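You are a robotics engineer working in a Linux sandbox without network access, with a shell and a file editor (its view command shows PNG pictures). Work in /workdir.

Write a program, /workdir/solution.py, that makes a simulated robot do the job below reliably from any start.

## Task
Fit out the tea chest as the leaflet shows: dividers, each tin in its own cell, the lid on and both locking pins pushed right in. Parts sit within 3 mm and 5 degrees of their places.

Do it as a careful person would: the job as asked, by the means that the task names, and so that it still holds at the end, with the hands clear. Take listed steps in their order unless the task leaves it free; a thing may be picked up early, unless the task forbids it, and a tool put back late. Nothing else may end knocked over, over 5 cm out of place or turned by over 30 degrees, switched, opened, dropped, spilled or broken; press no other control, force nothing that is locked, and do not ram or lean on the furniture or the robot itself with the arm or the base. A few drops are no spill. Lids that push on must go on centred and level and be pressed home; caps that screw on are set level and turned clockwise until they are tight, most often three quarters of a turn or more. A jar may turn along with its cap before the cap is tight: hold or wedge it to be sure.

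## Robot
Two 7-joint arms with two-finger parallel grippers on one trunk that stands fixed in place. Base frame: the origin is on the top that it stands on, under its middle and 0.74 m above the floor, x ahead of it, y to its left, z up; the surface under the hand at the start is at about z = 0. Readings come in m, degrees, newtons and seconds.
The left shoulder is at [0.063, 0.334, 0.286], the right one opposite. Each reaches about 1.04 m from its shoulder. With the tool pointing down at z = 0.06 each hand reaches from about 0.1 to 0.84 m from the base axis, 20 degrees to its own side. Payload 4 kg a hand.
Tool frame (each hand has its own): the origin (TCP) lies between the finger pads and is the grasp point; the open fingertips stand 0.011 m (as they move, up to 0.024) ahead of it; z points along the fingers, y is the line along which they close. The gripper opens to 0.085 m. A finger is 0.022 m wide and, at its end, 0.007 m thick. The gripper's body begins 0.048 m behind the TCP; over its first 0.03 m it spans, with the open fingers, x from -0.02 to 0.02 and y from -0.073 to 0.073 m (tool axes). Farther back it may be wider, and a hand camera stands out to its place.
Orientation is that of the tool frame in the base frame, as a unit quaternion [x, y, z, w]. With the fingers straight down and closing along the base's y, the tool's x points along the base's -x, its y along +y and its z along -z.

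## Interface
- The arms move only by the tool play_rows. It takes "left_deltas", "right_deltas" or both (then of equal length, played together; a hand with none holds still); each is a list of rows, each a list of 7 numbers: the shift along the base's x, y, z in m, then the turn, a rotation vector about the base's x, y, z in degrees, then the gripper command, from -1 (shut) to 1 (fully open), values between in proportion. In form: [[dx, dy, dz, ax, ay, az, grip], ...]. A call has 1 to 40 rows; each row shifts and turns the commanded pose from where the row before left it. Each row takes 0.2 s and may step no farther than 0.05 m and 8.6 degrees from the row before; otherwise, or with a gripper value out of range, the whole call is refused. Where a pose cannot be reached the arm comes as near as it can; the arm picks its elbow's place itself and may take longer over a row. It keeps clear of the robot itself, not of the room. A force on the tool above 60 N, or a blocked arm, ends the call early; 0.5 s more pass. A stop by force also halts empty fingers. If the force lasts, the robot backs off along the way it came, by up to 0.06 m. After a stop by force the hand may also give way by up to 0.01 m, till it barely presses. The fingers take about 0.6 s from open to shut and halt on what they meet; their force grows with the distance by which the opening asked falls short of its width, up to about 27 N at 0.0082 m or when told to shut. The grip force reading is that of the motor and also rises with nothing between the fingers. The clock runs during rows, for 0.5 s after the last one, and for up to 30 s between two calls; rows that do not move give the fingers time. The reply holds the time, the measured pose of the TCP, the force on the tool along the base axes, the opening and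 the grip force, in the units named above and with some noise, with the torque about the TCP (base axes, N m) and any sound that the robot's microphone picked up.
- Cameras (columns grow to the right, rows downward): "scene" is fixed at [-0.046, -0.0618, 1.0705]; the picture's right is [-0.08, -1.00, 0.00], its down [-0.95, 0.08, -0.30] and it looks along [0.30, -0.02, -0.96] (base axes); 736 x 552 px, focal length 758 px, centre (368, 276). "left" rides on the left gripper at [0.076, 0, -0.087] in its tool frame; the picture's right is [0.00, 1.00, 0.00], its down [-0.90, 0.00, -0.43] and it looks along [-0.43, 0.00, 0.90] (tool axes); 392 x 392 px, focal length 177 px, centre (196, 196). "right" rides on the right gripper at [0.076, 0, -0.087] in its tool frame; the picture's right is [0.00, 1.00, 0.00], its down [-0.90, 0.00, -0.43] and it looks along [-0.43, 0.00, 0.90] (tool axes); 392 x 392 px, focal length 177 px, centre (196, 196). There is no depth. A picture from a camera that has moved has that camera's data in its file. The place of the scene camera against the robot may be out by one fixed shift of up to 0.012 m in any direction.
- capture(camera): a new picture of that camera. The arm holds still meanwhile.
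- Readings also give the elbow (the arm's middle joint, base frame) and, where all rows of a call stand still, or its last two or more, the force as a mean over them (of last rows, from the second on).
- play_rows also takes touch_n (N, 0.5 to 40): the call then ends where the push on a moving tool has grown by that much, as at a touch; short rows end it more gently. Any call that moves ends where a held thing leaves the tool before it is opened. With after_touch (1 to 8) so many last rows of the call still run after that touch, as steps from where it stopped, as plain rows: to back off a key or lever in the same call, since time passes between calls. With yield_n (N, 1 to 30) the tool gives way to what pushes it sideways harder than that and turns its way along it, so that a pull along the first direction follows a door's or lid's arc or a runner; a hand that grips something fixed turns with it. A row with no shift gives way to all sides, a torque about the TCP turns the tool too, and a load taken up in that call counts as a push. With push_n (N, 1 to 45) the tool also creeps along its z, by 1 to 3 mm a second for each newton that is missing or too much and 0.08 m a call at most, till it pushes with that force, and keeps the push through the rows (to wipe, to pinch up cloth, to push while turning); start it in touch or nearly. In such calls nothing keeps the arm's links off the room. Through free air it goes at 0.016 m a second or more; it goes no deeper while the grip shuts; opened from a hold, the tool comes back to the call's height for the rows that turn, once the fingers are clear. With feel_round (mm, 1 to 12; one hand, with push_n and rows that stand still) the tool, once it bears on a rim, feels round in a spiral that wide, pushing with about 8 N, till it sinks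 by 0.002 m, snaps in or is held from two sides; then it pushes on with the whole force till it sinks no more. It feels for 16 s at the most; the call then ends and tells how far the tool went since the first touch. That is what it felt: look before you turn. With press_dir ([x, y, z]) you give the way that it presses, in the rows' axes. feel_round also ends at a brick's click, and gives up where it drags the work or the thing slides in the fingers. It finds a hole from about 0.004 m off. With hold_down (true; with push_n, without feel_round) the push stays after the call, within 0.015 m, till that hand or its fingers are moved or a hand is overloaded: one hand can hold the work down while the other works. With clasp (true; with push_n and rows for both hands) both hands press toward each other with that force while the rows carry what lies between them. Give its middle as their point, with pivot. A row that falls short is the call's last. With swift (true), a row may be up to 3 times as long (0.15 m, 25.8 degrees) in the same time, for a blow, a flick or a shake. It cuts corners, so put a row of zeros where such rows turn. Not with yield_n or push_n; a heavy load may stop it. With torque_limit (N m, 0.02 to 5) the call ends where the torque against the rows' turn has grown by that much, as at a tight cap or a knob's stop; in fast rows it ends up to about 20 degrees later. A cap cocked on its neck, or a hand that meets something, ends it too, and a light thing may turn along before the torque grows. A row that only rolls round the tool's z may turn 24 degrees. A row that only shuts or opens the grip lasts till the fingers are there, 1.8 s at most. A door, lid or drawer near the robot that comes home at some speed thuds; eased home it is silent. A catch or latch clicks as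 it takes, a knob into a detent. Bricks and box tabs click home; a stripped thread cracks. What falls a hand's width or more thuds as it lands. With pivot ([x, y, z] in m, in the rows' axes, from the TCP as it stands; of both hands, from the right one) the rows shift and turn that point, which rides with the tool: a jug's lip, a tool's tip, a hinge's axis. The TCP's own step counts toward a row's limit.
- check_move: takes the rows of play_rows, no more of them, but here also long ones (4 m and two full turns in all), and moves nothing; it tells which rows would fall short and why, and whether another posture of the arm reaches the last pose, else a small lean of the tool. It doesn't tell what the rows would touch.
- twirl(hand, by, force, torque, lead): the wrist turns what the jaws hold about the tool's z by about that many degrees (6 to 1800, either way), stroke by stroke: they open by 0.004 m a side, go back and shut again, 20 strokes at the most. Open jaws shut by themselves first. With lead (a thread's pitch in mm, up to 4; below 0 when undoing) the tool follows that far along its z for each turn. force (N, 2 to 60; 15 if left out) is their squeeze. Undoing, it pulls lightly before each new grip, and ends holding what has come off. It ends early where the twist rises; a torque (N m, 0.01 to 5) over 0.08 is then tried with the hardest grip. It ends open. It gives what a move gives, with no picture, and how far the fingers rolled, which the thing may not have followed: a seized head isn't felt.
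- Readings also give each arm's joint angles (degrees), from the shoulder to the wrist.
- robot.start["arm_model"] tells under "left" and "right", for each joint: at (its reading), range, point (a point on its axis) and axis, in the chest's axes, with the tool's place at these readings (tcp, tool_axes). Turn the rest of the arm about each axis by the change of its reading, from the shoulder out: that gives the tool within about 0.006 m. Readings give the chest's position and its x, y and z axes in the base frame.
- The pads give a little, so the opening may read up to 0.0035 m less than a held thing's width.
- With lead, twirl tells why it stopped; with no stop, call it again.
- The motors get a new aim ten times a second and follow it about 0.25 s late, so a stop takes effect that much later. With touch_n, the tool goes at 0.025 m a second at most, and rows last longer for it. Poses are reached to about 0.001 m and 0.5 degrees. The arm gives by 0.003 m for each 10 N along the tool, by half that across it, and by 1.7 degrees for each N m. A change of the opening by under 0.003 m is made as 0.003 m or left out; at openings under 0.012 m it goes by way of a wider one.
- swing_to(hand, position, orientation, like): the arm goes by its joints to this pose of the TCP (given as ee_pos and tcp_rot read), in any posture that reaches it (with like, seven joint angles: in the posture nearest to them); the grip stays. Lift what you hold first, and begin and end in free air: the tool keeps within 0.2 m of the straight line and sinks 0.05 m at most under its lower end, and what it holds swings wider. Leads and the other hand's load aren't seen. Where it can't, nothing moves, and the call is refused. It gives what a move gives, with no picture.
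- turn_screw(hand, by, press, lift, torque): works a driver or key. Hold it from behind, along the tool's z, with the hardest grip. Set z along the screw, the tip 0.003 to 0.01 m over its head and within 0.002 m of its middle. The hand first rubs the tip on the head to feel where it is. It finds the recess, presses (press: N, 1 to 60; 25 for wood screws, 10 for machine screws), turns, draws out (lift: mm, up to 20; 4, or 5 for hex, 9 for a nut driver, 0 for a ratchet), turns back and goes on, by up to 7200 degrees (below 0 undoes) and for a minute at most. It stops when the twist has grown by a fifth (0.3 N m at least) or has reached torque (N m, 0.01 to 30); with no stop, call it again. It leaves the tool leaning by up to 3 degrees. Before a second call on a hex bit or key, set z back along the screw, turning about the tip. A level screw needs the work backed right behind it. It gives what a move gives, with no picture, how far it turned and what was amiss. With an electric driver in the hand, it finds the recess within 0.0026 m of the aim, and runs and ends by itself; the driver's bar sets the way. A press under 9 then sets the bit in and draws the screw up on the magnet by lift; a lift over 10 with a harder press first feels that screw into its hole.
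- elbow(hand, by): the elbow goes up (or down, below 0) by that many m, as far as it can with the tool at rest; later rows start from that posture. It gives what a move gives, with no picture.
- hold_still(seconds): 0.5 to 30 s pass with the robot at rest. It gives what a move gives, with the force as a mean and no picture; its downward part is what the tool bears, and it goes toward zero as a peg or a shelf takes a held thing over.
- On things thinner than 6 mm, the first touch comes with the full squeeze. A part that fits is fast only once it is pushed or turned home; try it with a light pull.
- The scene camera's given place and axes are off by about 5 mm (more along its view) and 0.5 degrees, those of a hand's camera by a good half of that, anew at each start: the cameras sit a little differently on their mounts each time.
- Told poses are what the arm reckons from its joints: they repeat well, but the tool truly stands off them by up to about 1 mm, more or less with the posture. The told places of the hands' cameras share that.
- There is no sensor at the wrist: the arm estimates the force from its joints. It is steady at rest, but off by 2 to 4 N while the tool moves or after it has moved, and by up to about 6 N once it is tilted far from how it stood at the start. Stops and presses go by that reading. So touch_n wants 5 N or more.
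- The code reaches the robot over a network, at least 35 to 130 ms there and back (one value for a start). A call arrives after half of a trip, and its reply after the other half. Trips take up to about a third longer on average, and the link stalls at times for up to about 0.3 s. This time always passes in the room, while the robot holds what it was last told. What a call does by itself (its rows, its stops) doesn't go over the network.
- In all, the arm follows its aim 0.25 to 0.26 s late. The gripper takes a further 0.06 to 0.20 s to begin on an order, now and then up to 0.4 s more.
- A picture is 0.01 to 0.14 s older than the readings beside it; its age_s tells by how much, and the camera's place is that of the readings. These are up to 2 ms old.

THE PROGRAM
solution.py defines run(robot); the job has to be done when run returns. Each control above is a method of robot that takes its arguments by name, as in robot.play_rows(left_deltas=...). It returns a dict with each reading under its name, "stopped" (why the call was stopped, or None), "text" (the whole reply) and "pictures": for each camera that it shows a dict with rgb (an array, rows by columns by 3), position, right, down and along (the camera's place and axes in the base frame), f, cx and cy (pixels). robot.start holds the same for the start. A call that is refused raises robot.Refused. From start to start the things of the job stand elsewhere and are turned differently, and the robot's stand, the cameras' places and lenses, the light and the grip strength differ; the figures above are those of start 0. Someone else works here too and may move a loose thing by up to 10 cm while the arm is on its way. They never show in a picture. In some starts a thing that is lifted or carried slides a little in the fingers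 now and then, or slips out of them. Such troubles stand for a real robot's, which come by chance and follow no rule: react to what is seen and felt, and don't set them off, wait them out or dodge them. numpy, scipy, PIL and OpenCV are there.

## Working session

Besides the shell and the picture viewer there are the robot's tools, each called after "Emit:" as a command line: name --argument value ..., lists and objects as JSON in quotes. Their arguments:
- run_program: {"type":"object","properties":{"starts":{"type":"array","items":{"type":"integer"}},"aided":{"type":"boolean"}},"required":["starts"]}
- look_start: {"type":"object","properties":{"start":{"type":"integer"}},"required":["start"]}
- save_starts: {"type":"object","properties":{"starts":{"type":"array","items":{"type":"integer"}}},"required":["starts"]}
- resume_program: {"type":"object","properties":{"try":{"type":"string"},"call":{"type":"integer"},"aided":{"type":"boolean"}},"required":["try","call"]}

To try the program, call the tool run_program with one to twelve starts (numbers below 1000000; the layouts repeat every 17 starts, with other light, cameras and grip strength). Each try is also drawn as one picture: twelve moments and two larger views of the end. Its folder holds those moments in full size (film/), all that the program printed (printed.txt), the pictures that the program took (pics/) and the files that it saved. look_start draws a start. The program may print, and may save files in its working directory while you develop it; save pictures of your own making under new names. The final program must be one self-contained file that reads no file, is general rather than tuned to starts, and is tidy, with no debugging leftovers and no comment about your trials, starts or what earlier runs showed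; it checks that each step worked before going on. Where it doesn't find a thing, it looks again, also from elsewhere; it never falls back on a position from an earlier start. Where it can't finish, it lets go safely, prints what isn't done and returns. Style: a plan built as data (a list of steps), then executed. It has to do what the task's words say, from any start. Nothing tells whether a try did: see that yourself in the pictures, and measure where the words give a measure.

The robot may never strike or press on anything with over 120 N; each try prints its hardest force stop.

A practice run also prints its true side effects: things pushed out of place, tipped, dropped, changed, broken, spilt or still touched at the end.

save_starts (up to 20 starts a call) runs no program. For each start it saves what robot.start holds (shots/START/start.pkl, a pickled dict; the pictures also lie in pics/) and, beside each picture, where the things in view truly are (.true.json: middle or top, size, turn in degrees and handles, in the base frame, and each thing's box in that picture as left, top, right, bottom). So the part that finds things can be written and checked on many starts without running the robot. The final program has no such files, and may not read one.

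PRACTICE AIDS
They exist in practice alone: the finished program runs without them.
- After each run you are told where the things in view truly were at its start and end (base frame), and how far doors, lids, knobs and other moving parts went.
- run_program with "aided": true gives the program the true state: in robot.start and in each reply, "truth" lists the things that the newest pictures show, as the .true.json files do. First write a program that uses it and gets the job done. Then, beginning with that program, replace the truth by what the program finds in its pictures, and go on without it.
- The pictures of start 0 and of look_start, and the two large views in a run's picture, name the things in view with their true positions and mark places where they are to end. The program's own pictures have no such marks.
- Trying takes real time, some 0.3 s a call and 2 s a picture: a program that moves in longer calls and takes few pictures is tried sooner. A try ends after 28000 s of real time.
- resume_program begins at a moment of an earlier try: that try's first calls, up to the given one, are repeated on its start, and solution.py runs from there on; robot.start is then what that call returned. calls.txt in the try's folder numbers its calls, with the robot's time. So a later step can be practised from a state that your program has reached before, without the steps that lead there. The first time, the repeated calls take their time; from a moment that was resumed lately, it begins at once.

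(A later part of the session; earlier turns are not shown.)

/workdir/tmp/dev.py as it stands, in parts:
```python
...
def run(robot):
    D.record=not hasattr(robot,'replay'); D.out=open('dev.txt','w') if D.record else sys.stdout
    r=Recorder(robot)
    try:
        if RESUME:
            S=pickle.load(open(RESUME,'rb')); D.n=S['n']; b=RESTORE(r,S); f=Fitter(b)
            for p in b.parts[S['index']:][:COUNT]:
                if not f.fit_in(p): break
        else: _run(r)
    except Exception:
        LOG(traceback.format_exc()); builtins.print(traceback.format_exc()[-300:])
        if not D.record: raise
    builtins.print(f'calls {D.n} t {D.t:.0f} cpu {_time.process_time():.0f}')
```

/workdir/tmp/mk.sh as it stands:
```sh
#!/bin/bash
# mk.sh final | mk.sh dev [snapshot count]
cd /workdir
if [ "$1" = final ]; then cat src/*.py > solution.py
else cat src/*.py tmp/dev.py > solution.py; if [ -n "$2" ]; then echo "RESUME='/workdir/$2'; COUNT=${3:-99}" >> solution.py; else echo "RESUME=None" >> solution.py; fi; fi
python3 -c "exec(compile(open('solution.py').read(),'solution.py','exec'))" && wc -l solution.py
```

Emit:
run_program --starts '[0,5,11]' --aided true

```text
start 0: the program ran to its end; ended at 1758 s after 1121 calls; force stops 0; side effects: none; picture: runs/010_start0/film.png
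truly, at the start (base frame, m): long divider middle [0.213, -0.365, 0.029], turned -89.0 degrees; short divider middle [0.303, -0.364, 0.029], turned -89.0 degrees; long divider middle [0.258, -0.364, 0.029], turned -89.0 degrees; short divider middle [0.348, -0.363, 0.029], turned -89.0 degrees; red tea tin middle [0.379, -0.479, 0.041], turned -53.0 degrees; blue tea tin middle [0.3, 0.005, 0.019], turned 2.0 degrees; yellow tea tin middle [0.309, -0.477, 0.041], turned 170.0 degrees; green tea tin middle [0.116, 0.064, 0.032], turned -15.0 degrees; black tea tin middle [0.068, -0.452, 0.032], turned 83.0 degrees; orange tea tin middle [0.065, 0.132, 0.032], turned 180.0 degrees; purple tea tin middle [0.421, 0.071, 0.041], turned -88.0 degrees; white tea tin middle [0.085, 0.225, 0.032], turned -60.0 degrees; pink tea tin middle [0.356, 0.069, 0.041], turned -88.0 degrees; chest lid middle [0.356, 0.214, 0.044], turned -88.0 degrees; locking pin middle [0.403, -0.33, 0.019], turned 91.0 degrees; locking pin middle [0.404, -0.388, 0.019], turned -89.0 degrees
truly, at the end (base frame, m): chest lid middle [0.284, -0.126, 0.075], turned -90.0 degrees; locking pin middle [0.402, -0.33, 0.019], turned 91.0 degrees; locking pin middle [0.285, 0.015, 0.006], turned -91.0 degrees
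fall 1.7 [-0.3  1.   1.2] [-0.1 -0.2 -0.1] | truth d=[-1.2 -0.5  1.2] y-90.0 t0
[930 1441s c47] confirm True
[930 1441s c47] fit_in lid True
[930 1441s c47] ===== left pin
[938 1458s c47] locate [ 403.4 -401.5   19. ] y92.7 t0.0 2 views merit 0.35 | truth d=[ -0.6 -12.5   0. ] y-89.0 t0
[938 1458s c48] choose right cost 1.8 tilts 0/0 w12 open19 drop0 home=True [283.1 -34.3  48.3] y90.1 t0.0
[945 1475s c48] RECOVER Setback('it is no longer where it was')
[947 1477s c48] PRINT left pin: it is no longer where it was
left pin: it is no longer where it was
[970 1508s c49] PRINT left pin: no two views of it agree
left pin: no two views of it agree
[975 1514s c49] locate [ 403.5 -401.9   18.6] y92.6 t0.0 2 views merit 0.31 | truth d=[ -0.6 -12.9  -0.4] y-89.0 t0
[975 1514s c51] PRINT left pin: no grip reaches it
left pin: no grip reaches it
[990 1536s c52] locate [ 403.2 -401.4   18.3] y91.6 t0.0 2 views merit 0.35 | truth d=[ -0.8 -12.4  -0.7] y-89.0 t0
[990 1536s c53] PRINT left pin: no grip reaches it
left pin: no grip reaches it
[995 1543s c53] locate [ 403.2 -401.8   18.7] y91.3 t0.0 2 views merit 0.33 | truth d=[ -0.8 -12.8  -0.3] y-89.0 t0
[995 1543s c55] PRINT left pin: no grip reaches it
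left pin: no grip reaches it
[1005 1558s c55] locate [ 403.4 -401.8   19. ] y91.8 t0.0 2 views merit 0.30 | truth d=[ -0.7 -12.8  -0. ] y-89.0 t0
[1005 1558s c55] choose right cost 3.3 tilts 0/0 w12 open19 drop0 home=True [283.1 -34.3  48.3] y90.1 t0.0
[1020 1582s c56]    stop: stopped in row 6 (right hand): the force on the tool changed by as much as was asked [ 402.9 -387.    40.2] F [-1.1, 1.5, -0.8] touch 6
[1024 1587s c56] picked gap 11.6 held-nominal [-0.9 -1.  -0.9] | truth d=[  0.8 -11.8  -0.7] y-89.0 t0
[1027 1592s c56]   follow True chest [ 283.  -125.9    0. ] y-0.3 t0.0
[1047 1628s c58]   inspect 2 views d(tool) [0. 0. 0.] [0. 0. 0.] sup 0.06 | truth d=[  0.8 -12.2  -0.1] y-90.0 t0
[1047 1628s c58]   follow True chest [ 283.3 -126.1    0. ] y-0.1 t0.0
[1052 1633s c58]   stroke True tcp-goal [0.6 0.1 0.5] F [-0.3  6.  -1.1] gap 11.6
[1059 1641s c58]   follow True chest [ 283.6 -126.6    0. ] y-0.2 t0.0
[1059 1641s c58] confirm False
[1090 1708s c61] PRINT left pin: no two views of it agree
left pin: no two views of it agree
[1119 1754s c63] PRINT left pin: no two views of it agree
left pin: no two views of it agree
[1119 1754s c63] fit_in left pin False
[1120 1758s c63] PRINT Not done: left pin, right pin
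Not done: left pin, right pin
calls 1120 t 1758 cpu 63

start 5: the program ran to its end; ended at 659 s after 367 calls; force stops 0; side effects: none; picture: runs/010_start5/film.png
truly, at the start (base frame, m): long divider middle [0.251, -0.105, 0.029], turned -88.0 degrees; short divider middle [0.341, -0.102, 0.029], turned -88.0 degrees; long divider middle [0.296, -0.104, 0.029], turned -88.0 degrees; short divider middle [0.386, -0.1, 0.029], turned -88.0 degrees; red tea tin middle [0.441, -0.187, 0.041], turned 32.0 degrees; blue tea tin middle [0.332, 0.326, 0.041], turned -91.0 degrees; yellow tea tin middle [0.332, -0.227, 0.041], turned 143.0 degrees; green tea tin middle [0.267, 0.346, 0.041], turned -91.0 degrees; black tea tin middle [0.239, -0.247, 0.041], turned -53.0 degrees; orange tea tin middle [0.159, 0.334, 0.032], turned 20.0 degrees; purple tea tin middle [0.464, 0.282, 0.038], turned 117.0 degrees; white tea tin middle [0.094, 0.473, 0.032], turned 101.0 degrees; pink tea tin middle [0.397, 0.325, 0.041], turned -91.0 degrees; chest lid middle [0.403, 0.47, 0.044], turned -91.0 degrees; locking pin middle [0.44, -0.066, 0.019], turned 92.0 degrees; locking pin middle [0.442, -0.124, 0.019], turned -88.0 degrees
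truly, at the end (base frame, m): long divider middle [0.251, -0.105, 0.029], turned -88.0 degrees; short divider middle [0.341, -0.102, 0.029], turned -88.0 degrees; long divider middle [0.1, -0.148, 0.02], turned -135.0 degrees; short divider middle [0.386, -0.1, 0.029], turned -88.0 degrees; red tea tin middle [0.441, -0.187, 0.041], turned 32.0 degrees; blue tea tin middle [0.332, 0.326, 0.041], turned -91.0 degrees; yellow tea tin middle [0.332, -0.227, 0.041], turned 143.0 degrees; green tea tin middle [0.267, 0.346, 0.041], turned -91.0 degrees; black tea tin middle [0.239, -0.247, 0.041], turned -53.0 degrees; orange tea tin middle [0.159, 0.334, 0.032], turned 20.0 degrees; purple tea tin middle [0.464, 0.282, 0.038], turned 117.0 degrees; white tea tin middle [0.094, 0.473, 0.032], turned 101.0 degrees; pink tea tin middle [0.397, 0.325, 0.041], turned -91.0 degrees; chest lid middle [0.403, 0.47, 0.044], turned -91.0 degrees; locking pin middle [0.44, -0.066, 0.019], turned 92.0 degrees; locking pin middle [0.442, -0.124, 0.019], turned -88.0 degrees
   18.4] y45.1 t0.4 | truth d=[ 0.6 -0.5 -1.6] y-135.0 t0
[262 489s c28] locate [  99.9 -147.1   20.5] y45.0 t0.0 2 views merit 0.50 | truth d=[-0.1 -0.1  0.5] y-135.0 t0
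[262 489s c29] choose left cost 0.0 tilts 0/0 w5 open23 drop0 home=False [ 100.  -148.1   20. ] y45.0 t0.0
[283 520s c29] picked gap 4.4 held-nominal [ 0.2  0.3 -0. ] | truth d=[ 0.3 -0.8  0.2] y-135.0 t0
[285 520s c29]   inspect 1 views d(tool) [ 0.2 -0.1  0.9] [-0.1  1.  -0.5] sup 0.57 | truth d=[ 0.3 -0.9 -1.1] y-135.0 t1
[290 529s c29]    stop: stopped in row 12 (left hand): the force on the tool changed by as much as was asked [ 100.7 -148.5   48.3] F [2.4, -1.5, 2.8] touch 8
[293 533s c29] put_down [ 100.9 -148.1   19.4] y45.0 t0.1 | truth d=[-0.1 -0.1 -0.6] y-135.0 t0
[300 548s c30] locate [ 100.4 -147.8   20.5] y44.8 t0.0 2 views merit 0.50 | truth d=[-0.6  0.2  0.5] y-135.0 t0
[300 548s c31] choose left cost 0.0 tilts 0/0 w5 open23 drop0 home=False [ 100.  -148.1   20. ] y45.0 t0.0
[321 581s c31] picked gap 4.4 held-nominal [ 0.4 -0.7 -0.1] | truth d=[ 0.4 -1.3 -0.3] y-135.0 t1
[323 581s c31]   inspect 1 views d(tool) [-0.2  0.6  2. ] [ 0.1  0.4 -0.1] sup 0.57 | truth d=[ 0.9 -0.1 -2. ] y-135.0 t0
[331 594s c31] put_down [ 100.7 -147.5   18. ] y45.3 t0.5 | truth d=[ 0.7 -0.5 -2. ] y-135.0 t0
[338 610s c32] locate [  99.9 -147.1   20.3] y45.0 t0.0 2 views merit 0.50 | truth d=[-0.1 -0.1  0.3] y-135.0 t0
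[338 610s c33] choose left cost 0.0 tilts 0/0 w5 open23 drop0 home=False [ 100.  -148.1   20. ] y45.0 t0.0
[355 640s c33] picked gap 4.4 held-nominal [ 0.1 -0.3  0.1] | truth d=[ 0.4 -0.6 -0.2] y-135.0 t0
[357 641s c33]   inspect 1 views d(tool) [-0.3  0.4  1.4] [ 0.   0.8 -0.2] sup 0.58 | truth d=[ 0.3 -0.1 -1.6] y-135.0 t0
[362 650s c33]    stop: stopped in row 12 (left hand): the force on the tool changed by as much as was asked [ 100.5 -149.2   47.9] F [0.0, -1.8, 3.7] touch 8
[365 654s c33] put_down [ 101.  -148.7   18.7] y44.8 t0.1 | truth d=[ 1.  -0.7 -1.3] y-135.0 t0
[365 654s c33] fit_in back long divider False
[367 659s c33] PRINT Not done: back long divider, front long divider, left short divider, right short divider, red tin, yellow tin, blue tin, green tin, orange tin, black tin, purple tin, pink tin, white tin, lid, left pin, right pin
Not done: back long divider, front long divider, left short divider, right short divider, red tin, yellow tin, blue tin, green tin, orange tin, black tin, purple tin, pink tin, white tin, lid, left pin, right pin
calls 367 t 659 cpu 33

start 11: the program ran to its end; ended at 2041 s after 1253 calls; force stops 0; side effects: none; picture: runs/010_start11/film.png
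truly, at the start (base frame, m): long divider middle [0.241, -0.197, 0.029], turned -90.0 degrees; short divider middle [0.331, -0.198, 0.029], turned -90.0 degrees; long divider middle [0.286, -0.198, 0.029], turned -90.0 degrees; short divider middle [0.376, -0.198, 0.029], turned -90.0 degrees; red tea tin middle [0.427, -0.314, 0.041], turned 99.0 degrees; blue tea tin middle [0.324, 0.205, 0.041], turned -90.0 degrees; yellow tea tin middle [0.331, -0.325, 0.041], turned -130.0 degrees; green tea tin middle [0.167, 0.245, 0.032], turned 92.0 degrees; black tea tin middle [0.241, -0.326, 0.041], turned 127.0 degrees; orange tea tin middle [0.197, 0.345, 0.032], turned -32.0 degrees; purple tea tin middle [0.476, 0.202, 0.041], turned -62.0 degrees; white tea tin middle [0.257, 0.459, 0.038], turned 121.0 degrees; pink tea tin middle [0.389, 0.205, 0.041], turned -90.0 degrees; chest lid middle [0.408, 0.383, 0.044], turned -112.0 degrees; locking pin middle [0.431, -0.167, 0.019], turned 90.0 degrees; locking pin middle [0.43, -0.224, 0.019], turned -90.0 degrees
truly, at the end (base frame, m): chest lid middle [0.335, 0.026, 0.075], turned 90.0 degrees; locking pin middle [0.335, 0.121, 0.048], turned 90.0 degrees
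.9  25.1   0. ] y0.1 t0.0
[935 1387s c49]   inspect 2 views d(tool) [0. 0. 0.] [0. 0. 0.] sup 0.08 | truth d=[-0.3 11.9 -0.2] y90.0 t0
[935 1387s c49]   follow True chest [334.4  24.6   0. ] y0.3 t0.0
[940 1392s c49]   stroke True tcp-goal [0.7 0.7 0.2] F [-1.4 -4.1  1.7] gap 11.7
[947 1403s c49]   follow True chest [335.2  26.4   0. ] y0.1 t0.0
[947 1403s c49] confirm False
[983 1467s c51]   follow True chest [335.  26.   0.] y0.1 t0.0
[983 1467s c53]   survey right pin [339.  -84.9   7.9] y89.1 t0.0
[983 1467s c53]   flat 1839
[1005 1520s c55] PRINT right pin: no two views of it agree
right pin: no two views of it agree
[1038 1577s c57]   follow True chest [334.4  26.8   0. ] y0.2 t0.0
[1038 1577s c58]   survey right pin [338.9 -88.8   7.9] y89.7 t0.0
[1038 1577s c58]   flat 1839
[1048 1599s c59] REFUSED swing_to it found no way there; nothing moved
[1071 1637s c61]   follow True chest [334.6  26.2   0. ] y-0.0 t0.0
[1071 1637s c63]   survey right pin [255.9 -16.4  52.9] y-83.7 t0.0
[1071 1637s c63]   flat 1799
[1108 1706s c65]   follow True chest [335.1  26.2   0. ] y0.0 t0.0
[1108 1706s c67]   survey right pin [337.8 -85.1   9.8] y100.4 t0.0
[1108 1706s c67]   flat 1832
[1110 1712s c67] PRINT right pin: no two views of it agree
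right pin: no two views of it agree
[1120 1736s c68] locate [339.5 -86.8   7.5] y90.5 t0.0 2 views merit 0.16 | truth d=[ 0.5 -1.8  1.5] y89.0 t12
[1120 1736s c70] PRINT right pin: no grip reaches it
right pin: no grip reaches it
[1153 1797s c72]   follow True chest [334.5  26.5   0. ] y0.1 t0.0
[1153 1797s c74]   survey right pin [250.   71.   53.9] y-85.2 t0.0
[1153 1797s c74]   flat 1832
[1184 1858s c76]   follow True chest [334.5  25.9   0. ] y0.0 t0.0
[1184 1858s c77]   survey right pin [338.9 -80.8   8.7] y91.8 t0.0
[1184 1858s c77]   flat 1851
[1192 1878s c78] locate [338.9 -85.    6.7] y89.5 t0.0 3 views merit 0.15 | truth d=[-0.1 -0.   0.7] y89.0 t12
[1192 1878s c80] PRINT right pin: no grip reaches it
right pin: no grip reaches it
[1235 2002s c82]   follow True chest [334.5  26.6   0. ] y0.3 t0.0
[1235 2002s c84]   survey right pin [ 507.7 -323.1    5.4] y77.0 t0.0
[1235 2002s c84]   flat 1794
[1250 2035s c85] locate [ 526.5 -369.1   11.3] y86.4 t0.0 2 views merit 0.20 | truth d=[ 187.6 -284.1    5.3] y89.0 t12
[1250 2035s c86] PRINT right pin: no grip reaches it
right pin: no grip reaches it
[1250 2035s c86] fit_in right pin False
[1252 2041s c86] PRINT Not done: right pin
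Not done: right pin
calls 1252 t 2041 cpu 86
```

```bash
cd /workdir
cut -c1-200 runs/010_start0/dev.txt | head -150
```

```text
cut: runs/010_start0/dev.txt: No such file or directory
```

```bash
cd /workdir; ls runs runs/010* | head -60; ls -la solution.py tmp/dev.py tmp/mk.sh
```

```text
runs:
002_start0
003_start0
004_start0
005_start1
005_start10
005_start13
005_start16
005_start2
005_start4
005_start6
005_start8
006_start0
007_start0
008_start0
009_start0
010_start0
010_start11
010_start5

runs/010_start0:
calls.txt
film
film.png
pics
printed.txt
solution.py

runs/010_start11:
calls.txt
film
film.png
pics
printed.txt
solution.py

runs/010_start5:
calls.txt
film
film.png
pics
printed.txt
solution.py
-rw-r--r-- 1 agent agent 95150 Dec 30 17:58 solution.py
-rw-r--r-- 1 agent agent  6900 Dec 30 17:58 tmp/dev.py
-rwxr-xr-x 1 agent agent   389 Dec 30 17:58 tmp/mk.sh
```

```bash
cd /workdir; sed -i "s/D.record=not hasattr(robot,'replay')/D.record=type(robot).__name__!='Replay'/" tmp/dev.py; cut -c1-190 runs/010_start0/printed.txt | head -132
```

```text
[6 6s c1] REFUSED swing_to it found no way there; nothing moved
[10 12s c2] find_chest chest [ 284.1 -120.6    0. ] y0.0 t0.0
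[28 52s c3]   follow True chest [ 281.3 -122.2    0. ] y0.3 t0.0
[28 52s c3] calibrate left [-2.1  0.7 -1.5] [-0.11, -0.05, 0.16] chest [ 283.3 -125.1    0. ] y0.1 t0.0
[57 108s c4]   follow True chest [ 284.3 -123.5    0. ] y0.2 t0.0
[57 108s c5] calibrate right [-2.3  0.6 -2.4] [-0.02, -0.01, 0.12] chest [ 283.1 -125.4    0. ] y-0.0 t0.0
[69 127s c6]   follow True chest [ 283.1 -125.     0. ] y0.0 t0.0
[69 127s c16]   survey back long divider [ 212.5 -365.1   29.2] y90.7 t0.0
[69 127s c16]   survey front long divider [ 257.4 -364.4   29.3] y90.9 t0.0
[69 127s c16]   survey left short divider [ 302.3 -364.2   29.2] y90.9 t0.0
[69 127s c16]   survey right short divider [ 346.5 -363.7   31. ] y91.2 t5.4
[69 127s c16]   survey red tin [ 378.2 -478.9   40.3] y127.4 t0.0
[69 127s c16]   survey yellow tin [ 308.1 -476.6   40.7] y170.1 t0.0
[69 127s c16]   survey blue tin [299.3   2.4  18.5] y-177.3 t90.0
[69 127s c16]   survey green tin [115.   64.   31.5] y166.3 t0.0
[69 127s c16]   survey orange tin [ 63.4 132.3  31.5] y-0.5 t0.0
[69 127s c16]   survey black tin [  67.6 -452.3   32.7] y83.5 t0.0
[69 127s c16]   survey purple tin [420.2  72.1  39.1] y92.0 t0.0
[69 127s c16]   survey pink tin [355.9  69.1  39.5] y89.6 t0.0
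[69 127s c16]   survey white tin [ 85.1 225.4  31.5] y119.8 t0.0
[69 127s c16]   survey lid [355.1 213.6   8.8] y-177.8 t0.0
[69 127s c16]   survey left pin [ 401.7 -399.8   21.3] y81.4 t0.0
[69 127s c16]   survey right pin [ 401.7 -332.5   20. ] y90.5 t0.0
[69 127s c16]   flat 1544
[69 127s c16] ===== back long divider
[73 152s c17] locate [ 212.7 -365.8   31.8] y90.9 t0.0 2 views merit 0.59 | truth d=[-0.3 -0.8  2.8] y-89.0 t0
[73 152s c17] choose left cost 1.4 tilts 15/15 w5 open23 drop0 home=True [ 305.6 -125.    30. ] y90.0 t0.0
[94 185s c17] picked gap 4.3 held-nominal [0.4 0.9 0.2] | truth d=[-1.3 -1.   4. ] y-89.0 t0
[96 188s c17]   follow True chest [ 283.4 -125.     0. ] y0.0 t0.0
[110 205s c18]   inspect 2 views d(tool) [-1.1 -0.7  3.5] [ 0.1  0.1 -0.1] sup 0.40 | truth d=[-0.2 -0.1  0.7] y-90.0 t0
[110 205s c18]   follow True chest [ 283.2 -125.5    0. ] y0.2 t0.0
[115 212s c18]   stroke True tcp-goal [ 0.3 -0.2  0.2] F [-0.8  0.1  1.4] gap 4.3
[124 224s c18]   follow True chest [ 283.6 -124.9    0. ] y-0.0 t0.0
[124 224s c18]   shortfall 0.8 [-0.1  0.3  0.5] [-2.5 -0.1  0.5] | truth d=[-0.1  0.   0.5] y-90.0 t0
[124 224s c18] confirm True
[124 224s c18] fit_in back long divider True
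[124 224s c18] ===== front long divider
[131 239s c19] locate [ 257.3 -364.8   28.5] y90.8 t0.0 2 views merit 0.36 | truth d=[-0.7 -0.8 -0.5] y-89.0 t0
[131 239s c19] choose left cost 1.8 tilts 15/15 w5 open23 drop0 home=True [ 261.1 -124.9   30. ] y-90.0 t0.0
[153 270s c19] picked gap 4.3 held-nominal [ 0.1  0.5 -1.7] | truth d=[-1.  -0.1 -0.8] y-89.0 t1
[157 281s c19]   follow True chest [ 282.8 -124.6    0. ] y0.1 t0.0
[169 297s c20]   inspect 2 views d(tool) [ 0.1 -0.7 -1.2] [ 0.   0.1 -0.3] sup 0.47 | truth d=[-0.7  0.2  0.3] y90.0 t0
[169 297s c20]   follow True chest [ 282.5 -124.7    0. ] y0.0 t0.0
[174 304s c20]    stop: stopped in row 14 (left hand): the force on the tool changed by as much as was asked [ 260.3 -130.5   58.3] F [0.1, 0.2, -0.5] touch 7
[175 305s c20]   stroke True tcp-goal [ 0.2 -0.2  0.6] F [-0.9  1.  10.1] gap 4.3
[184 320s c20]   follow True chest [ 283.1 -125.     0. ] y0.0 t0.0
[184 320s c20]   shortfall 0.7 [ 0.3 -0.7  0.4] [-1.7  0.2 -0. ] | truth d=[-1.1 -0.2  0.4] y90.0 t0
[184 320s c20] confirm True
[184 320s c20] fit_in front long divider True
[184 320s c20] ===== left short divider
[191 335s c20] locate [ 302.3 -363.    28.7] y90.9 t0.0 2 views merit 0.40 | truth d=[-0.7  1.  -0.3] y-89.0 t0
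[191 335s c21] choose left cost 1.5 tilts 15/15 w5 open23 drop0 home=True [283.  -97.5  30. ] y-180.0 t0.0
[200 351s c21] RECOVER Setback('it is no longer where it was')
[202 353s c21] PRINT left short divider: it is no longer where it was
left short divider: it is no longer where it was
[209 369s c21] locate [ 302.5 -364.3   29.2] y90.8 t0.0 2 views merit 0.43 | truth d=[-0.5 -0.3  0.2] y-89.0 t0
[209 369s c21] choose left cost 2.2 tilts 15/15 w5 open23 drop0 home=True [283.  -97.5  30. ] y0.0 t0.0
[219 391s c22] RECOVER Setback('it is no longer where it was')
[221 393s c22] PRINT left short divider: it is no longer where it was
left short divider: it is no longer where it was
[228 408s c22] locate [ 302.4 -363.1   28.7] y91.0 t0.0 2 views merit 0.43 | truth d=[-0.6  0.9 -0.3] y-89.0 t0
[228 408s c22] choose right cost 2.5 tilts 15/15 w5 open23 drop0 home=True [283.  -97.5  30. ] y-180.0 t0.0
[246 429s c23] picked gap 4.3 held-nominal [ 0.7  0.1 -0.1] | truth d=[-1.   0.6 -0.2] y-89.0 t1
[248 432s c23]   follow True chest [ 282.7 -125.3    0. ] y-0.1 t0.0
[267 461s c23]   inspect 2 views d(tool) [ 0.4 -0.3  0.4] [ 0.3  0.2 -0.3] sup 0.42 | truth d=[-0.6  0.2 -0.3] y0.0 t1
[267 461s c23]   follow True chest [ 282.8 -125.2    0. ] y-0.1 t0.0
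[272 468s c23]   stroke True tcp-goal [ 0.8 -0.4 -0.6] F [-0.8  1.2  7.2] gap 4.3
[279 478s c23]   follow True chest [ 283.  -125.6    0. ] y-0.0 t0.0
[279 478s c23]   shortfall 0.1 [ 0.7  0.6 -0.3] [0.7 0.3 0.2] | truth d=[-1.8 -0.7 -0.3] y0.0 t0
[279 478s c23] confirm True
[279 478s c23] fit_in left short divider True
[279 478s c23] ===== right short divider
[283 487s c24] locate [ 347.6 -362.9   28.6] y90.8 t0.0 2 views merit 0.52 | truth d=[-0.4  0.1 -0.4] y-89.0 t0
[283 487s c24] choose right cost 1.2 tilts 0/0 w5 open23 drop0 home=True [ 282.9 -153.1   30. ] y180.0 t0.0
[301 510s c24] picked gap 4.3 held-nominal [-0.1 -0.4 -0.1] | truth d=[ 0.4  0.  -1. ] y-89.0 t1
[303 513s c24]   follow True chest [ 283.2 -125.6    0. ] y-0.1 t0.0
[323 544s c24]   inspect 2 views d(tool) [0.1 0.4 0.3] [ 0.3 -0.2 -0.2] sup 0.46 | truth d=[-0.1 -0.3 -1.1] y0.0 t0
[323 544s c24]   follow True chest [ 283.4 -125.5    0. ] y0.1 t0.0
[328 551s c24]    stop: stopped in row 14 (right hand): the force on the tool changed by as much as was asked [ 283.1 -152.5   57.4] F [0.7, 0.9, 0.2] touch 7
[329 552s c24]   stroke True tcp-goal [ 0.   0.3 -1.1] F [-0.9 -0.1 12.4] gap 4.3
solution.py:459: RuntimeWarning: divide by zero encountered in divide
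  a, b = np.float32(axis @ box.T[:3, 3] - h) / ray, np.float32(axis @ box.T[:3, 3] + h) / ray
[336 563s c25]   follow True chest [ 283.3 -125.3    0. ] y-0.1 t0.0
[336 563s c25]   shortfall 0.2 [ 1.3 -0.2  0.1] [-0.2 -0.1  0.4] | truth d=[-2.  -0.6  0.1] y0.0 t0
[336 563s c25] confirm True
[336 563s c25] fit_in right short divider True
[336 563s c25] ===== red tin
[341 577s c25] locate [ 378.4 -478.4   40.1] y127.2 t0.0 2 views merit 0.60 | truth d=[-0.6 -0.4 -0.9] y-53.0 t0
[341 577s c25] choose right cost 0.6 tilts 0/0 w37 open55 drop0 home=True [328.4 -70.4  41.5] y-90.1 t0.0
[359 601s c25] picked gap 37.0 held-nominal [-0.1 -0.4  0.2] | truth d=[ 0.4 -0.1 -0.9] y-53.0 t1
[362 617s c25]   follow True chest [ 283.1 -126.2    0. ] y-0.1 t0.0
[371 625s c25]   inspect 1 views d(tool) [ 1.2 -0.1 -0.2] [ 0. -0. -0.] sup 0.54 | truth d=[-0.7 -0.5 -0.4] y90.0 t0
[371 625s c25]   follow True chest [ 283.  -125.6    0. ] y-0.1 t0.0
[376 632s c25]    stop: stopped in row 14 (right hand): the force on the tool changed by as much as was asked [329.  -69.7  81.1] F [-0.4, 0.1, 1.1] touch 7
[377 633s c25]   stroke True tcp-goal [ 0.6  0.2 -0. ] F [-2.3 -2.  10.7] gap 37.0
[384 644s c26]   follow True chest [ 282.7 -125.7    0. ] y0.1 t0.0
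[384 644s c26]   shortfall 0.0 [ 0.1 -0.3 -0.2] [-0.6  0.1  0.3] | truth d=[-0.7 -0.7 -0.7] y90.0 t0
[384 644s c26] confirm True
[384 644s c26] fit_in red tin True
[384 644s c26] ===== yellow tin
[389 653s c26] locate [ 308.3 -476.4   40.4] y170.3 t0.0 2 views merit 0.62 | truth d=[-0.7  0.6 -0.6] y170.0 t0
[389 653s c26] choose right cost 0.7 tilts 0/0 w37 open55 drop0 home=True [ 327.8 -180.6   41.5] y-89.9 t0.0
[407 673s c26] picked gap 37.0 held-nominal [-0.4  0.2  0.9] | truth d=[-0.9 -0.  -0.4] y170.0 t0
[409 676s c26]   follow True chest [ 283.2 -124.3    0. ] y-0.1 t0.0
[418 684s c26]   inspect 1 views d(tool) [ 0.4 -0.5  0.8] [-0.1  0.9 -0.1] sup 0.61 | truth d=[-0.8  0.2 -0.5] y-90.0 t0
[418 684s c26]   follow True chest [ 283.1 -124.7    0. ] y-0.1 t0.0
[423 691s c26]   stroke True tcp-goal [-0.4 -0.3 -0.5] F [-1.1  0.6  3.2] gap 37.0
[430 700s c27]   follow True chest [ 282.7 -124.7    0. ] y-0.2 t0.0
[430 700s c27]   shortfall 0.4 [ 0.5 -0.5 -0.2] [-0.5 -0.9  0.2] | truth d=[-0.9 -0.3 -0.7] y-90.0 t0
[430 700s c27] confirm True
[430 700s c27] fit_in yellow tin True
[430 700s c27] ===== blue tin
[437 717s c27] locate [299.8   4.4  18.5] y3.0 t90.0 2 views merit 0.48 | truth d=[-0.2 -0.6 -0.5] y2.0 t90
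[437 717s c29] choose left cost 5.0 tilts 15/75 w47 open65 drop0 home=False [529.1 209.4  29.8] y0.0 t0.0
[455 738s c29] picked gap 47.2 held-nominal [ 0.3  0.  -0. ] | truth d=[-0.1 -1.6  0.4] y2.0 t90
[460 751s c29]   inspect 1 views d(tool) [-1.8  0.9  2.1] [0.  0.6 0.3] sup 0.51 | truth d=[-0.3 -1.1 -0.9] y0.0 t1
[465 760s c29]    stop: stopped in row 12 (left hand): the force on the tool changed by as much as was asked [530.  231.2  33.6] F [-2.0, 2.8, -0.1] touch 8
[468 763s c29] put_down [529.4 209.3  31.5] y0.0 t0.1 | truth d=[-0.6 -1.7 -0.5] y0.0 t0
[478 776s c30] locate [529.6 210.5  31.5] y0.1 t0.0 2 views merit 0.54 | truth d=[-0.4 -0.5 -0.5] y0.0 t0
[478 776s c30] choose left cost 1.7 tilts 0/0 w37 open55 drop0 home=True [ 327.7 -124.8   41.5] y-90.2 t0.0
[498 801s c30] picked gap 37.0 held-nominal [-0.  -0.   0.5] | truth d=[ 0.5 -0.5  0.4] y0.0 t0
[502 806s c30]   follow True chest [ 283.3 -125.1    0. ] y0.0 t0.0
[511 814s c30]   inspect 1 views d(tool) [ 1.3  0.2 -0.1] [ 0.1  0.4 -0.1] sup 0.27 | truth d=[-0.2 -1.7  0.3] y-90.0 t1
[511 814s c30]   follow True chest [ 283.2 -125.1    0. ] y0.0 t0.0
[516 821s c30]    stop: stopped in row 14 (left hand): the force on the tool changed by as much as was asked [ 328.4 -124.4   81.3] F [-1.6, 1.0, -0.2] touch 7
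[517 822s c30]   stroke True tcp-goal [-0.  -0.4  0.3] F [-3.   3.6  6.8] gap 37.0
[524 832s c30]   follow True chest [ 282.9 -125.2    0. ] y0.0 t0.0
[524 832s c30]   shortfall 2.5 [-1.9 -0.9  0.7] [-2.9  2.1 -0.7] | truth d=[-2.   0.8  0.2] y-90.0 t0
[524 832s c30] confirm True
[524 832s c30] fit_in blue tin True
[524 832s c30] ===== green tin
[530 845s c31] locate [115.4  64.5  31.5] y165.6 t0.0 2 views merit 0.40 | truth d=[-0.6  0.5 -0.5] y-15.0 t0
```

View /workdir/runs/010_start0/film.png

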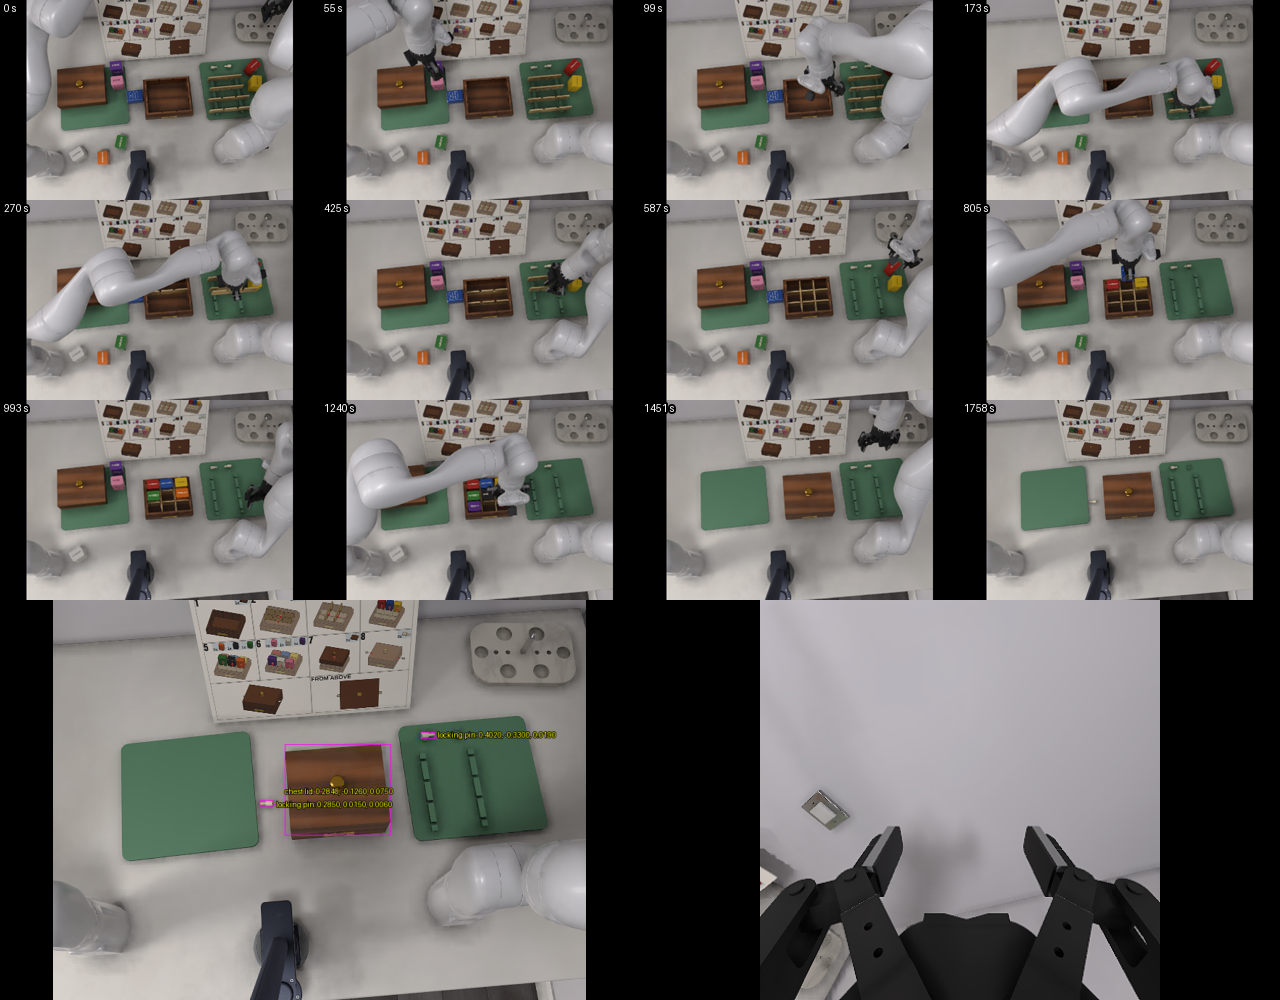

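```bash
cd /workdir; f(){ grep -v "follow True" $1 | grep '^\[' | sed 's/stopped in row [0-9]* (\(left\|right\) hand): the force on the tool changed by as much as was asked/touch/' | grep -v "fit_in .* True\|confirm True" | cut -c1-150; }; f runs/010_start0/printed.txt | sed -n '/green tin$/,/left pin$/p'
```

```text
[524 832s c30] ===== green tin
[530 845s c31] locate [115.4  64.5  31.5] y165.6 t0.0 2 views merit 0.40 | truth d=[-0.6  0.5 -0.5] y-15.0 t0
[530 845s c31] choose right cost 0.2 tilts 0/0 w47 open65 drop0 home=True [282.9 -70.2  41.5] y-90.0 t0.0
[551 875s c31] picked gap 46.9 held-nominal [0.2 0.3 0.9] | truth d=[-0.8 -0.4 -0.2] y-15.0 t1
[561 890s c32]   inspect 1 views d(tool) [-0.  -0.1  1.3] [-0.  -1.4 -0. ] sup 0.49 | truth d=[-0.1 -0.4 -1.6] y90.0 t0
[566 897s c32]   stroke True tcp-goal [-0.2  0.4 -0.5] F [-0.8  0.3  3.5] gap 46.9
[574 910s c32]   shortfall 0.4 [-0.4 -1.5  0.2] [ 0.4  0.1 -0. ] | truth d=[-0.9  0.1 -0.3] y90.0 t0
[574 910s c32] ===== orange tin
[580 925s c32] locate [ 64.2 132.8  31.5] y0.0 t0.0 2 views merit 0.30 | truth d=[-0.8  0.8 -0.5] y180.0 t0
[580 925s c32] choose right cost 0.9 tilts 0/0 w47 open65 drop0 home=True [ 282.6 -180.3   41.5] y-90.0 t0.0
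[602 956s c33] picked gap 46.9 held-nominal [-0.7 -0.9 -0. ] | truth d=[-1.5 -0.1 -0.5] y180.0 t1
[613 967s c33]   inspect 1 views d(tool) [-0.7  0.3  0.3] [ 0.  -0.2 -0. ] sup 0.51 | truth d=[-0.2  0.6 -0.2] y90.0 t0
[618 974s c33]    stop: touch [ 284.3 -179.8   80.3] F [0.7, 0.7, -0.3] touch 7
[619 975s c33]   stroke True tcp-goal [ 0.1  0.5 -0.4] F [ 0.  -0.8 10.3] gap 46.9
[626 987s c33]   shortfall 0.7 [0.1 0.1 0.3] [ 0.4 -0.5 -0.1] | truth d=[-0.3 -0.7 -0.2] y90.0 t0
[626 987s c33] ===== black tin
[632 999s c33] locate [  67.2 -452.4   31.9] y82.9 t0.0 2 views merit 0.46 | truth d=[-0.8 -0.4 -0.1] y83.0 t0
[632 999s c35] choose right cost 3.5 tilts 30/30 w37 open55 drop0 home=False [139.1  89.4  29.8] y135.0 t0.0
[650 1028s c36] picked gap 37.0 held-nominal [ 0.1 -0.1 -0.1] | truth d=[ 0.1 -0.5  0.2] y83.0 t0
[656 1040s c36]   inspect 1 views d(tool) [-1.3  0.2  1.3] [ 0.  -0.8  0. ] sup 0.54 | truth d=[-0.8  0.2 -0.3] y135.0 t0
[661 1049s c36]    stop: touch [147.8  80.4  69.3] F [0.1, 0.7, -0.5] touch 8
[664 1052s c36] put_down [138.6  89.1  31.5] y135.2 t0.3 | truth d=[-1.4  0.1 -0.5] y135.0 t0
[672 1069s c37] locate [138.2  88.6  31.5] y135.3 t0.0 2 views merit 0.29 | truth d=[-1.8 -0.4 -0.5] y135.0 t0
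[672 1069s c39] choose right cost 3.5 tilts 0/0 w37 open55 drop10 home=True [ 283.6 -125.6   41.5] y-90.0 t0.0
[693 1099s c39] picked gap 37.0 held-nominal [-0.5 -0.1 -1. ] | truth d=[-1.5  1.1  0.3] y135.0 t0
[704 1116s c39]   inspect 1 views d(tool) [ 0.9 -0.3  0.6] [-0.   0.5 -0.1] sup 0.45 | truth d=[-0.4  0.  -1.6] y-90.0 t1
[709 1122s c39]   stroke True tcp-goal [ 0.2  0.2 -1. ] F [-0.3  1.  -2.4] gap 37.0
[716 1130s c39]   shortfall 1.0 [0.  0.1 0.2] [ 0.2 -1.7  0.7] | truth d=[-0.3 -0.1 -0.3] y-90.0 t0
[716 1130s c39] ===== purple tin
[722 1144s c40] locate [420.5  71.3  39.8] y93.0 t0.0 2 views merit 0.38 | truth d=[-0.5  0.3 -1.2] y-88.0 t0
[722 1144s c40] choose left cost 0.2 tilts 0/0 w47 open65 drop0 home=True [237.8 -69.9  41.5] y-90.1 t0.0
[740 1165s c40] picked gap 47.2 held-nominal [-0.1 -0.4 -0. ] | truth d=[-1.9  0.1 -0.1] y-87.0 t0
[751 1182s c40]   inspect 1 views d(tool) [ 2.2  0.  -0.3] [-0.   1.3  0. ] sup 0.38 | truth d=[-1.1 -0.1  0.4] y90.0 t1
[756 1189s c40]    stop: touch [240.1 -70.1  80.3] F [-0.2, -1.1, -0.5] touch 7
[757 1190s c40]   stroke True tcp-goal [ 0.4 -0.1  0.2] F [-0.5  1.5  8.6] gap 47.2
[764 1202s c40]   shortfall 1.1 [ 0.3  2.5 -0. ] [ 3.4 -0.  -1.1] | truth d=[ 0.9 -0.4 -0.5] y90.0 t0
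[764 1202s c40] ===== pink tin
[768 1208s c41] locate [355.6  69.   40.7] y91.7 t0.0 2 views merit 0.45 | truth d=[-0.4 -0.  -0.3] y-88.0 t0
[768 1208s c41] choose left cost 0.2 tilts 0/0 w47 open65 drop0 home=True [ 238.5 -180.1   41.5] y-90.0 t0.0
[787 1232s c41] picked gap 46.9 held-nominal [-0.1  0.4  0.4] | truth d=[-1.  -0.2  0.4] y-88.0 t0
[798 1248s c41]   inspect 1 views d(tool) [ 1.7 -0.1 -0.1] [0.  0.3 0. ] sup 0.35 | truth d=[-0.9  0.2  0.6] y90.0 t1
[803 1255s c41]    stop: touch [ 239.2 -180.5   80.2] F [-0.3, 1.0, 1.1] touch 7
[804 1256s c41]   stroke True tcp-goal [ 0.4 -1.   0.4] F [-0.7  2.8  8.2] gap 46.9
[812 1269s c42]   shortfall 3.1 [0.8 3.2 0.7] [6.2 0.7 0.3] | truth d=[ 1.6 -0.2  0.2] y90.0 t0
[812 1269s c42] confirm False
[819 1282s c42] locate [ 240.  -182.    41.6] y90.2 t0.0 2 views merit 0.57 | truth d=[-0.  -1.  -0.4] y90.0 t0
[819 1282s c42]   shortfall 0.1 [-1.6 -1.6  0.1] [-0.   0.   0.1] | truth d=[-0.  -1.  -0.4] y90.0 t0
[819 1282s c42] ===== white tin
[827 1296s c43] locate [ 85.1 225.3  31.5] y120.8 t0.0 2 views merit 0.30 | truth d=[ 0.1  0.3 -0.5] y-60.0 t0
[827 1296s c44] choose right cost 5.0 tilts 15/15 w37 open55 drop14 home=True [ 238.3 -125.4   41.5] y-90.0 t0.0
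[849 1328s c44] picked gap 37.0 held-nominal [-0.7  0.1 -0.9] | truth d=[-0.7  0.4 -0.3] y-60.0 t0
[861 1346s c45]   inspect 1 views d(tool) [ 0.4 -0.3 -0.4] [-0.  0.  0.] sup 0.72 | truth d=[-0.6 -0.4 -0.1] y90.0 t0
[866 1352s c45]   stroke True tcp-goal [ 0.3 -0.3 -0.2] F [-0.1  0.4 -1.3] gap 37.0
[873 1358s c45]   shortfall 0.7 [ 1.  -0.4  0.2] [-0.3 -1.   0.1] | truth d=[-0.1 -0.5 -0.3] y90.0 t0
[873 1358s c45] ===== lid
[880 1371s c45] locate [355.1 213.9   9.5] y2.1 t0.0 2 views merit 0.39 | truth d=[-0.9 -0.1  0.5] y-88.0 t0
[880 1371s c45] choose right cost 0.3 tilts 0/0 w26 open52 drop0 home=True [ 283.2 -125.6   40. ] y-0.1 t0.0
[900 1400s c46] picked gap 26.1 held-nominal [ 0.4  0.3 -1. ] | truth d=[-1.3  0.2  0.9] y-87.0 t0
[903 1404s c46]   follow False chest [ 283.2 -125.6    0. ] y-0.1 t0.0
[917 1426s c46]   inspect 2 views d(tool) [ 0.3 -0.4 -0.9] [ 0.5 -0.1  0.1] sup 0.60 | truth d=[-0.8 -0.   1.2] y-90.0 t0
[922 1432s c47]    stop: touch [ 283.1 -127.   120.7] F [-0.3, 4.7, -2.8] touch 7
[923 1434s c47]   stroke True tcp-goal [-0.2  1.6  0.9] F [-0.8  6.1  7.1] gap 26.1
[930 1441s c47]   shortfall 1.7 [-0.3  1.   1.2] [-0.1 -0.2 -0.1] | truth d=[-1.2 -0.5  1.2] y-90.0 t0
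[930 1441s c47] ===== left pin
```

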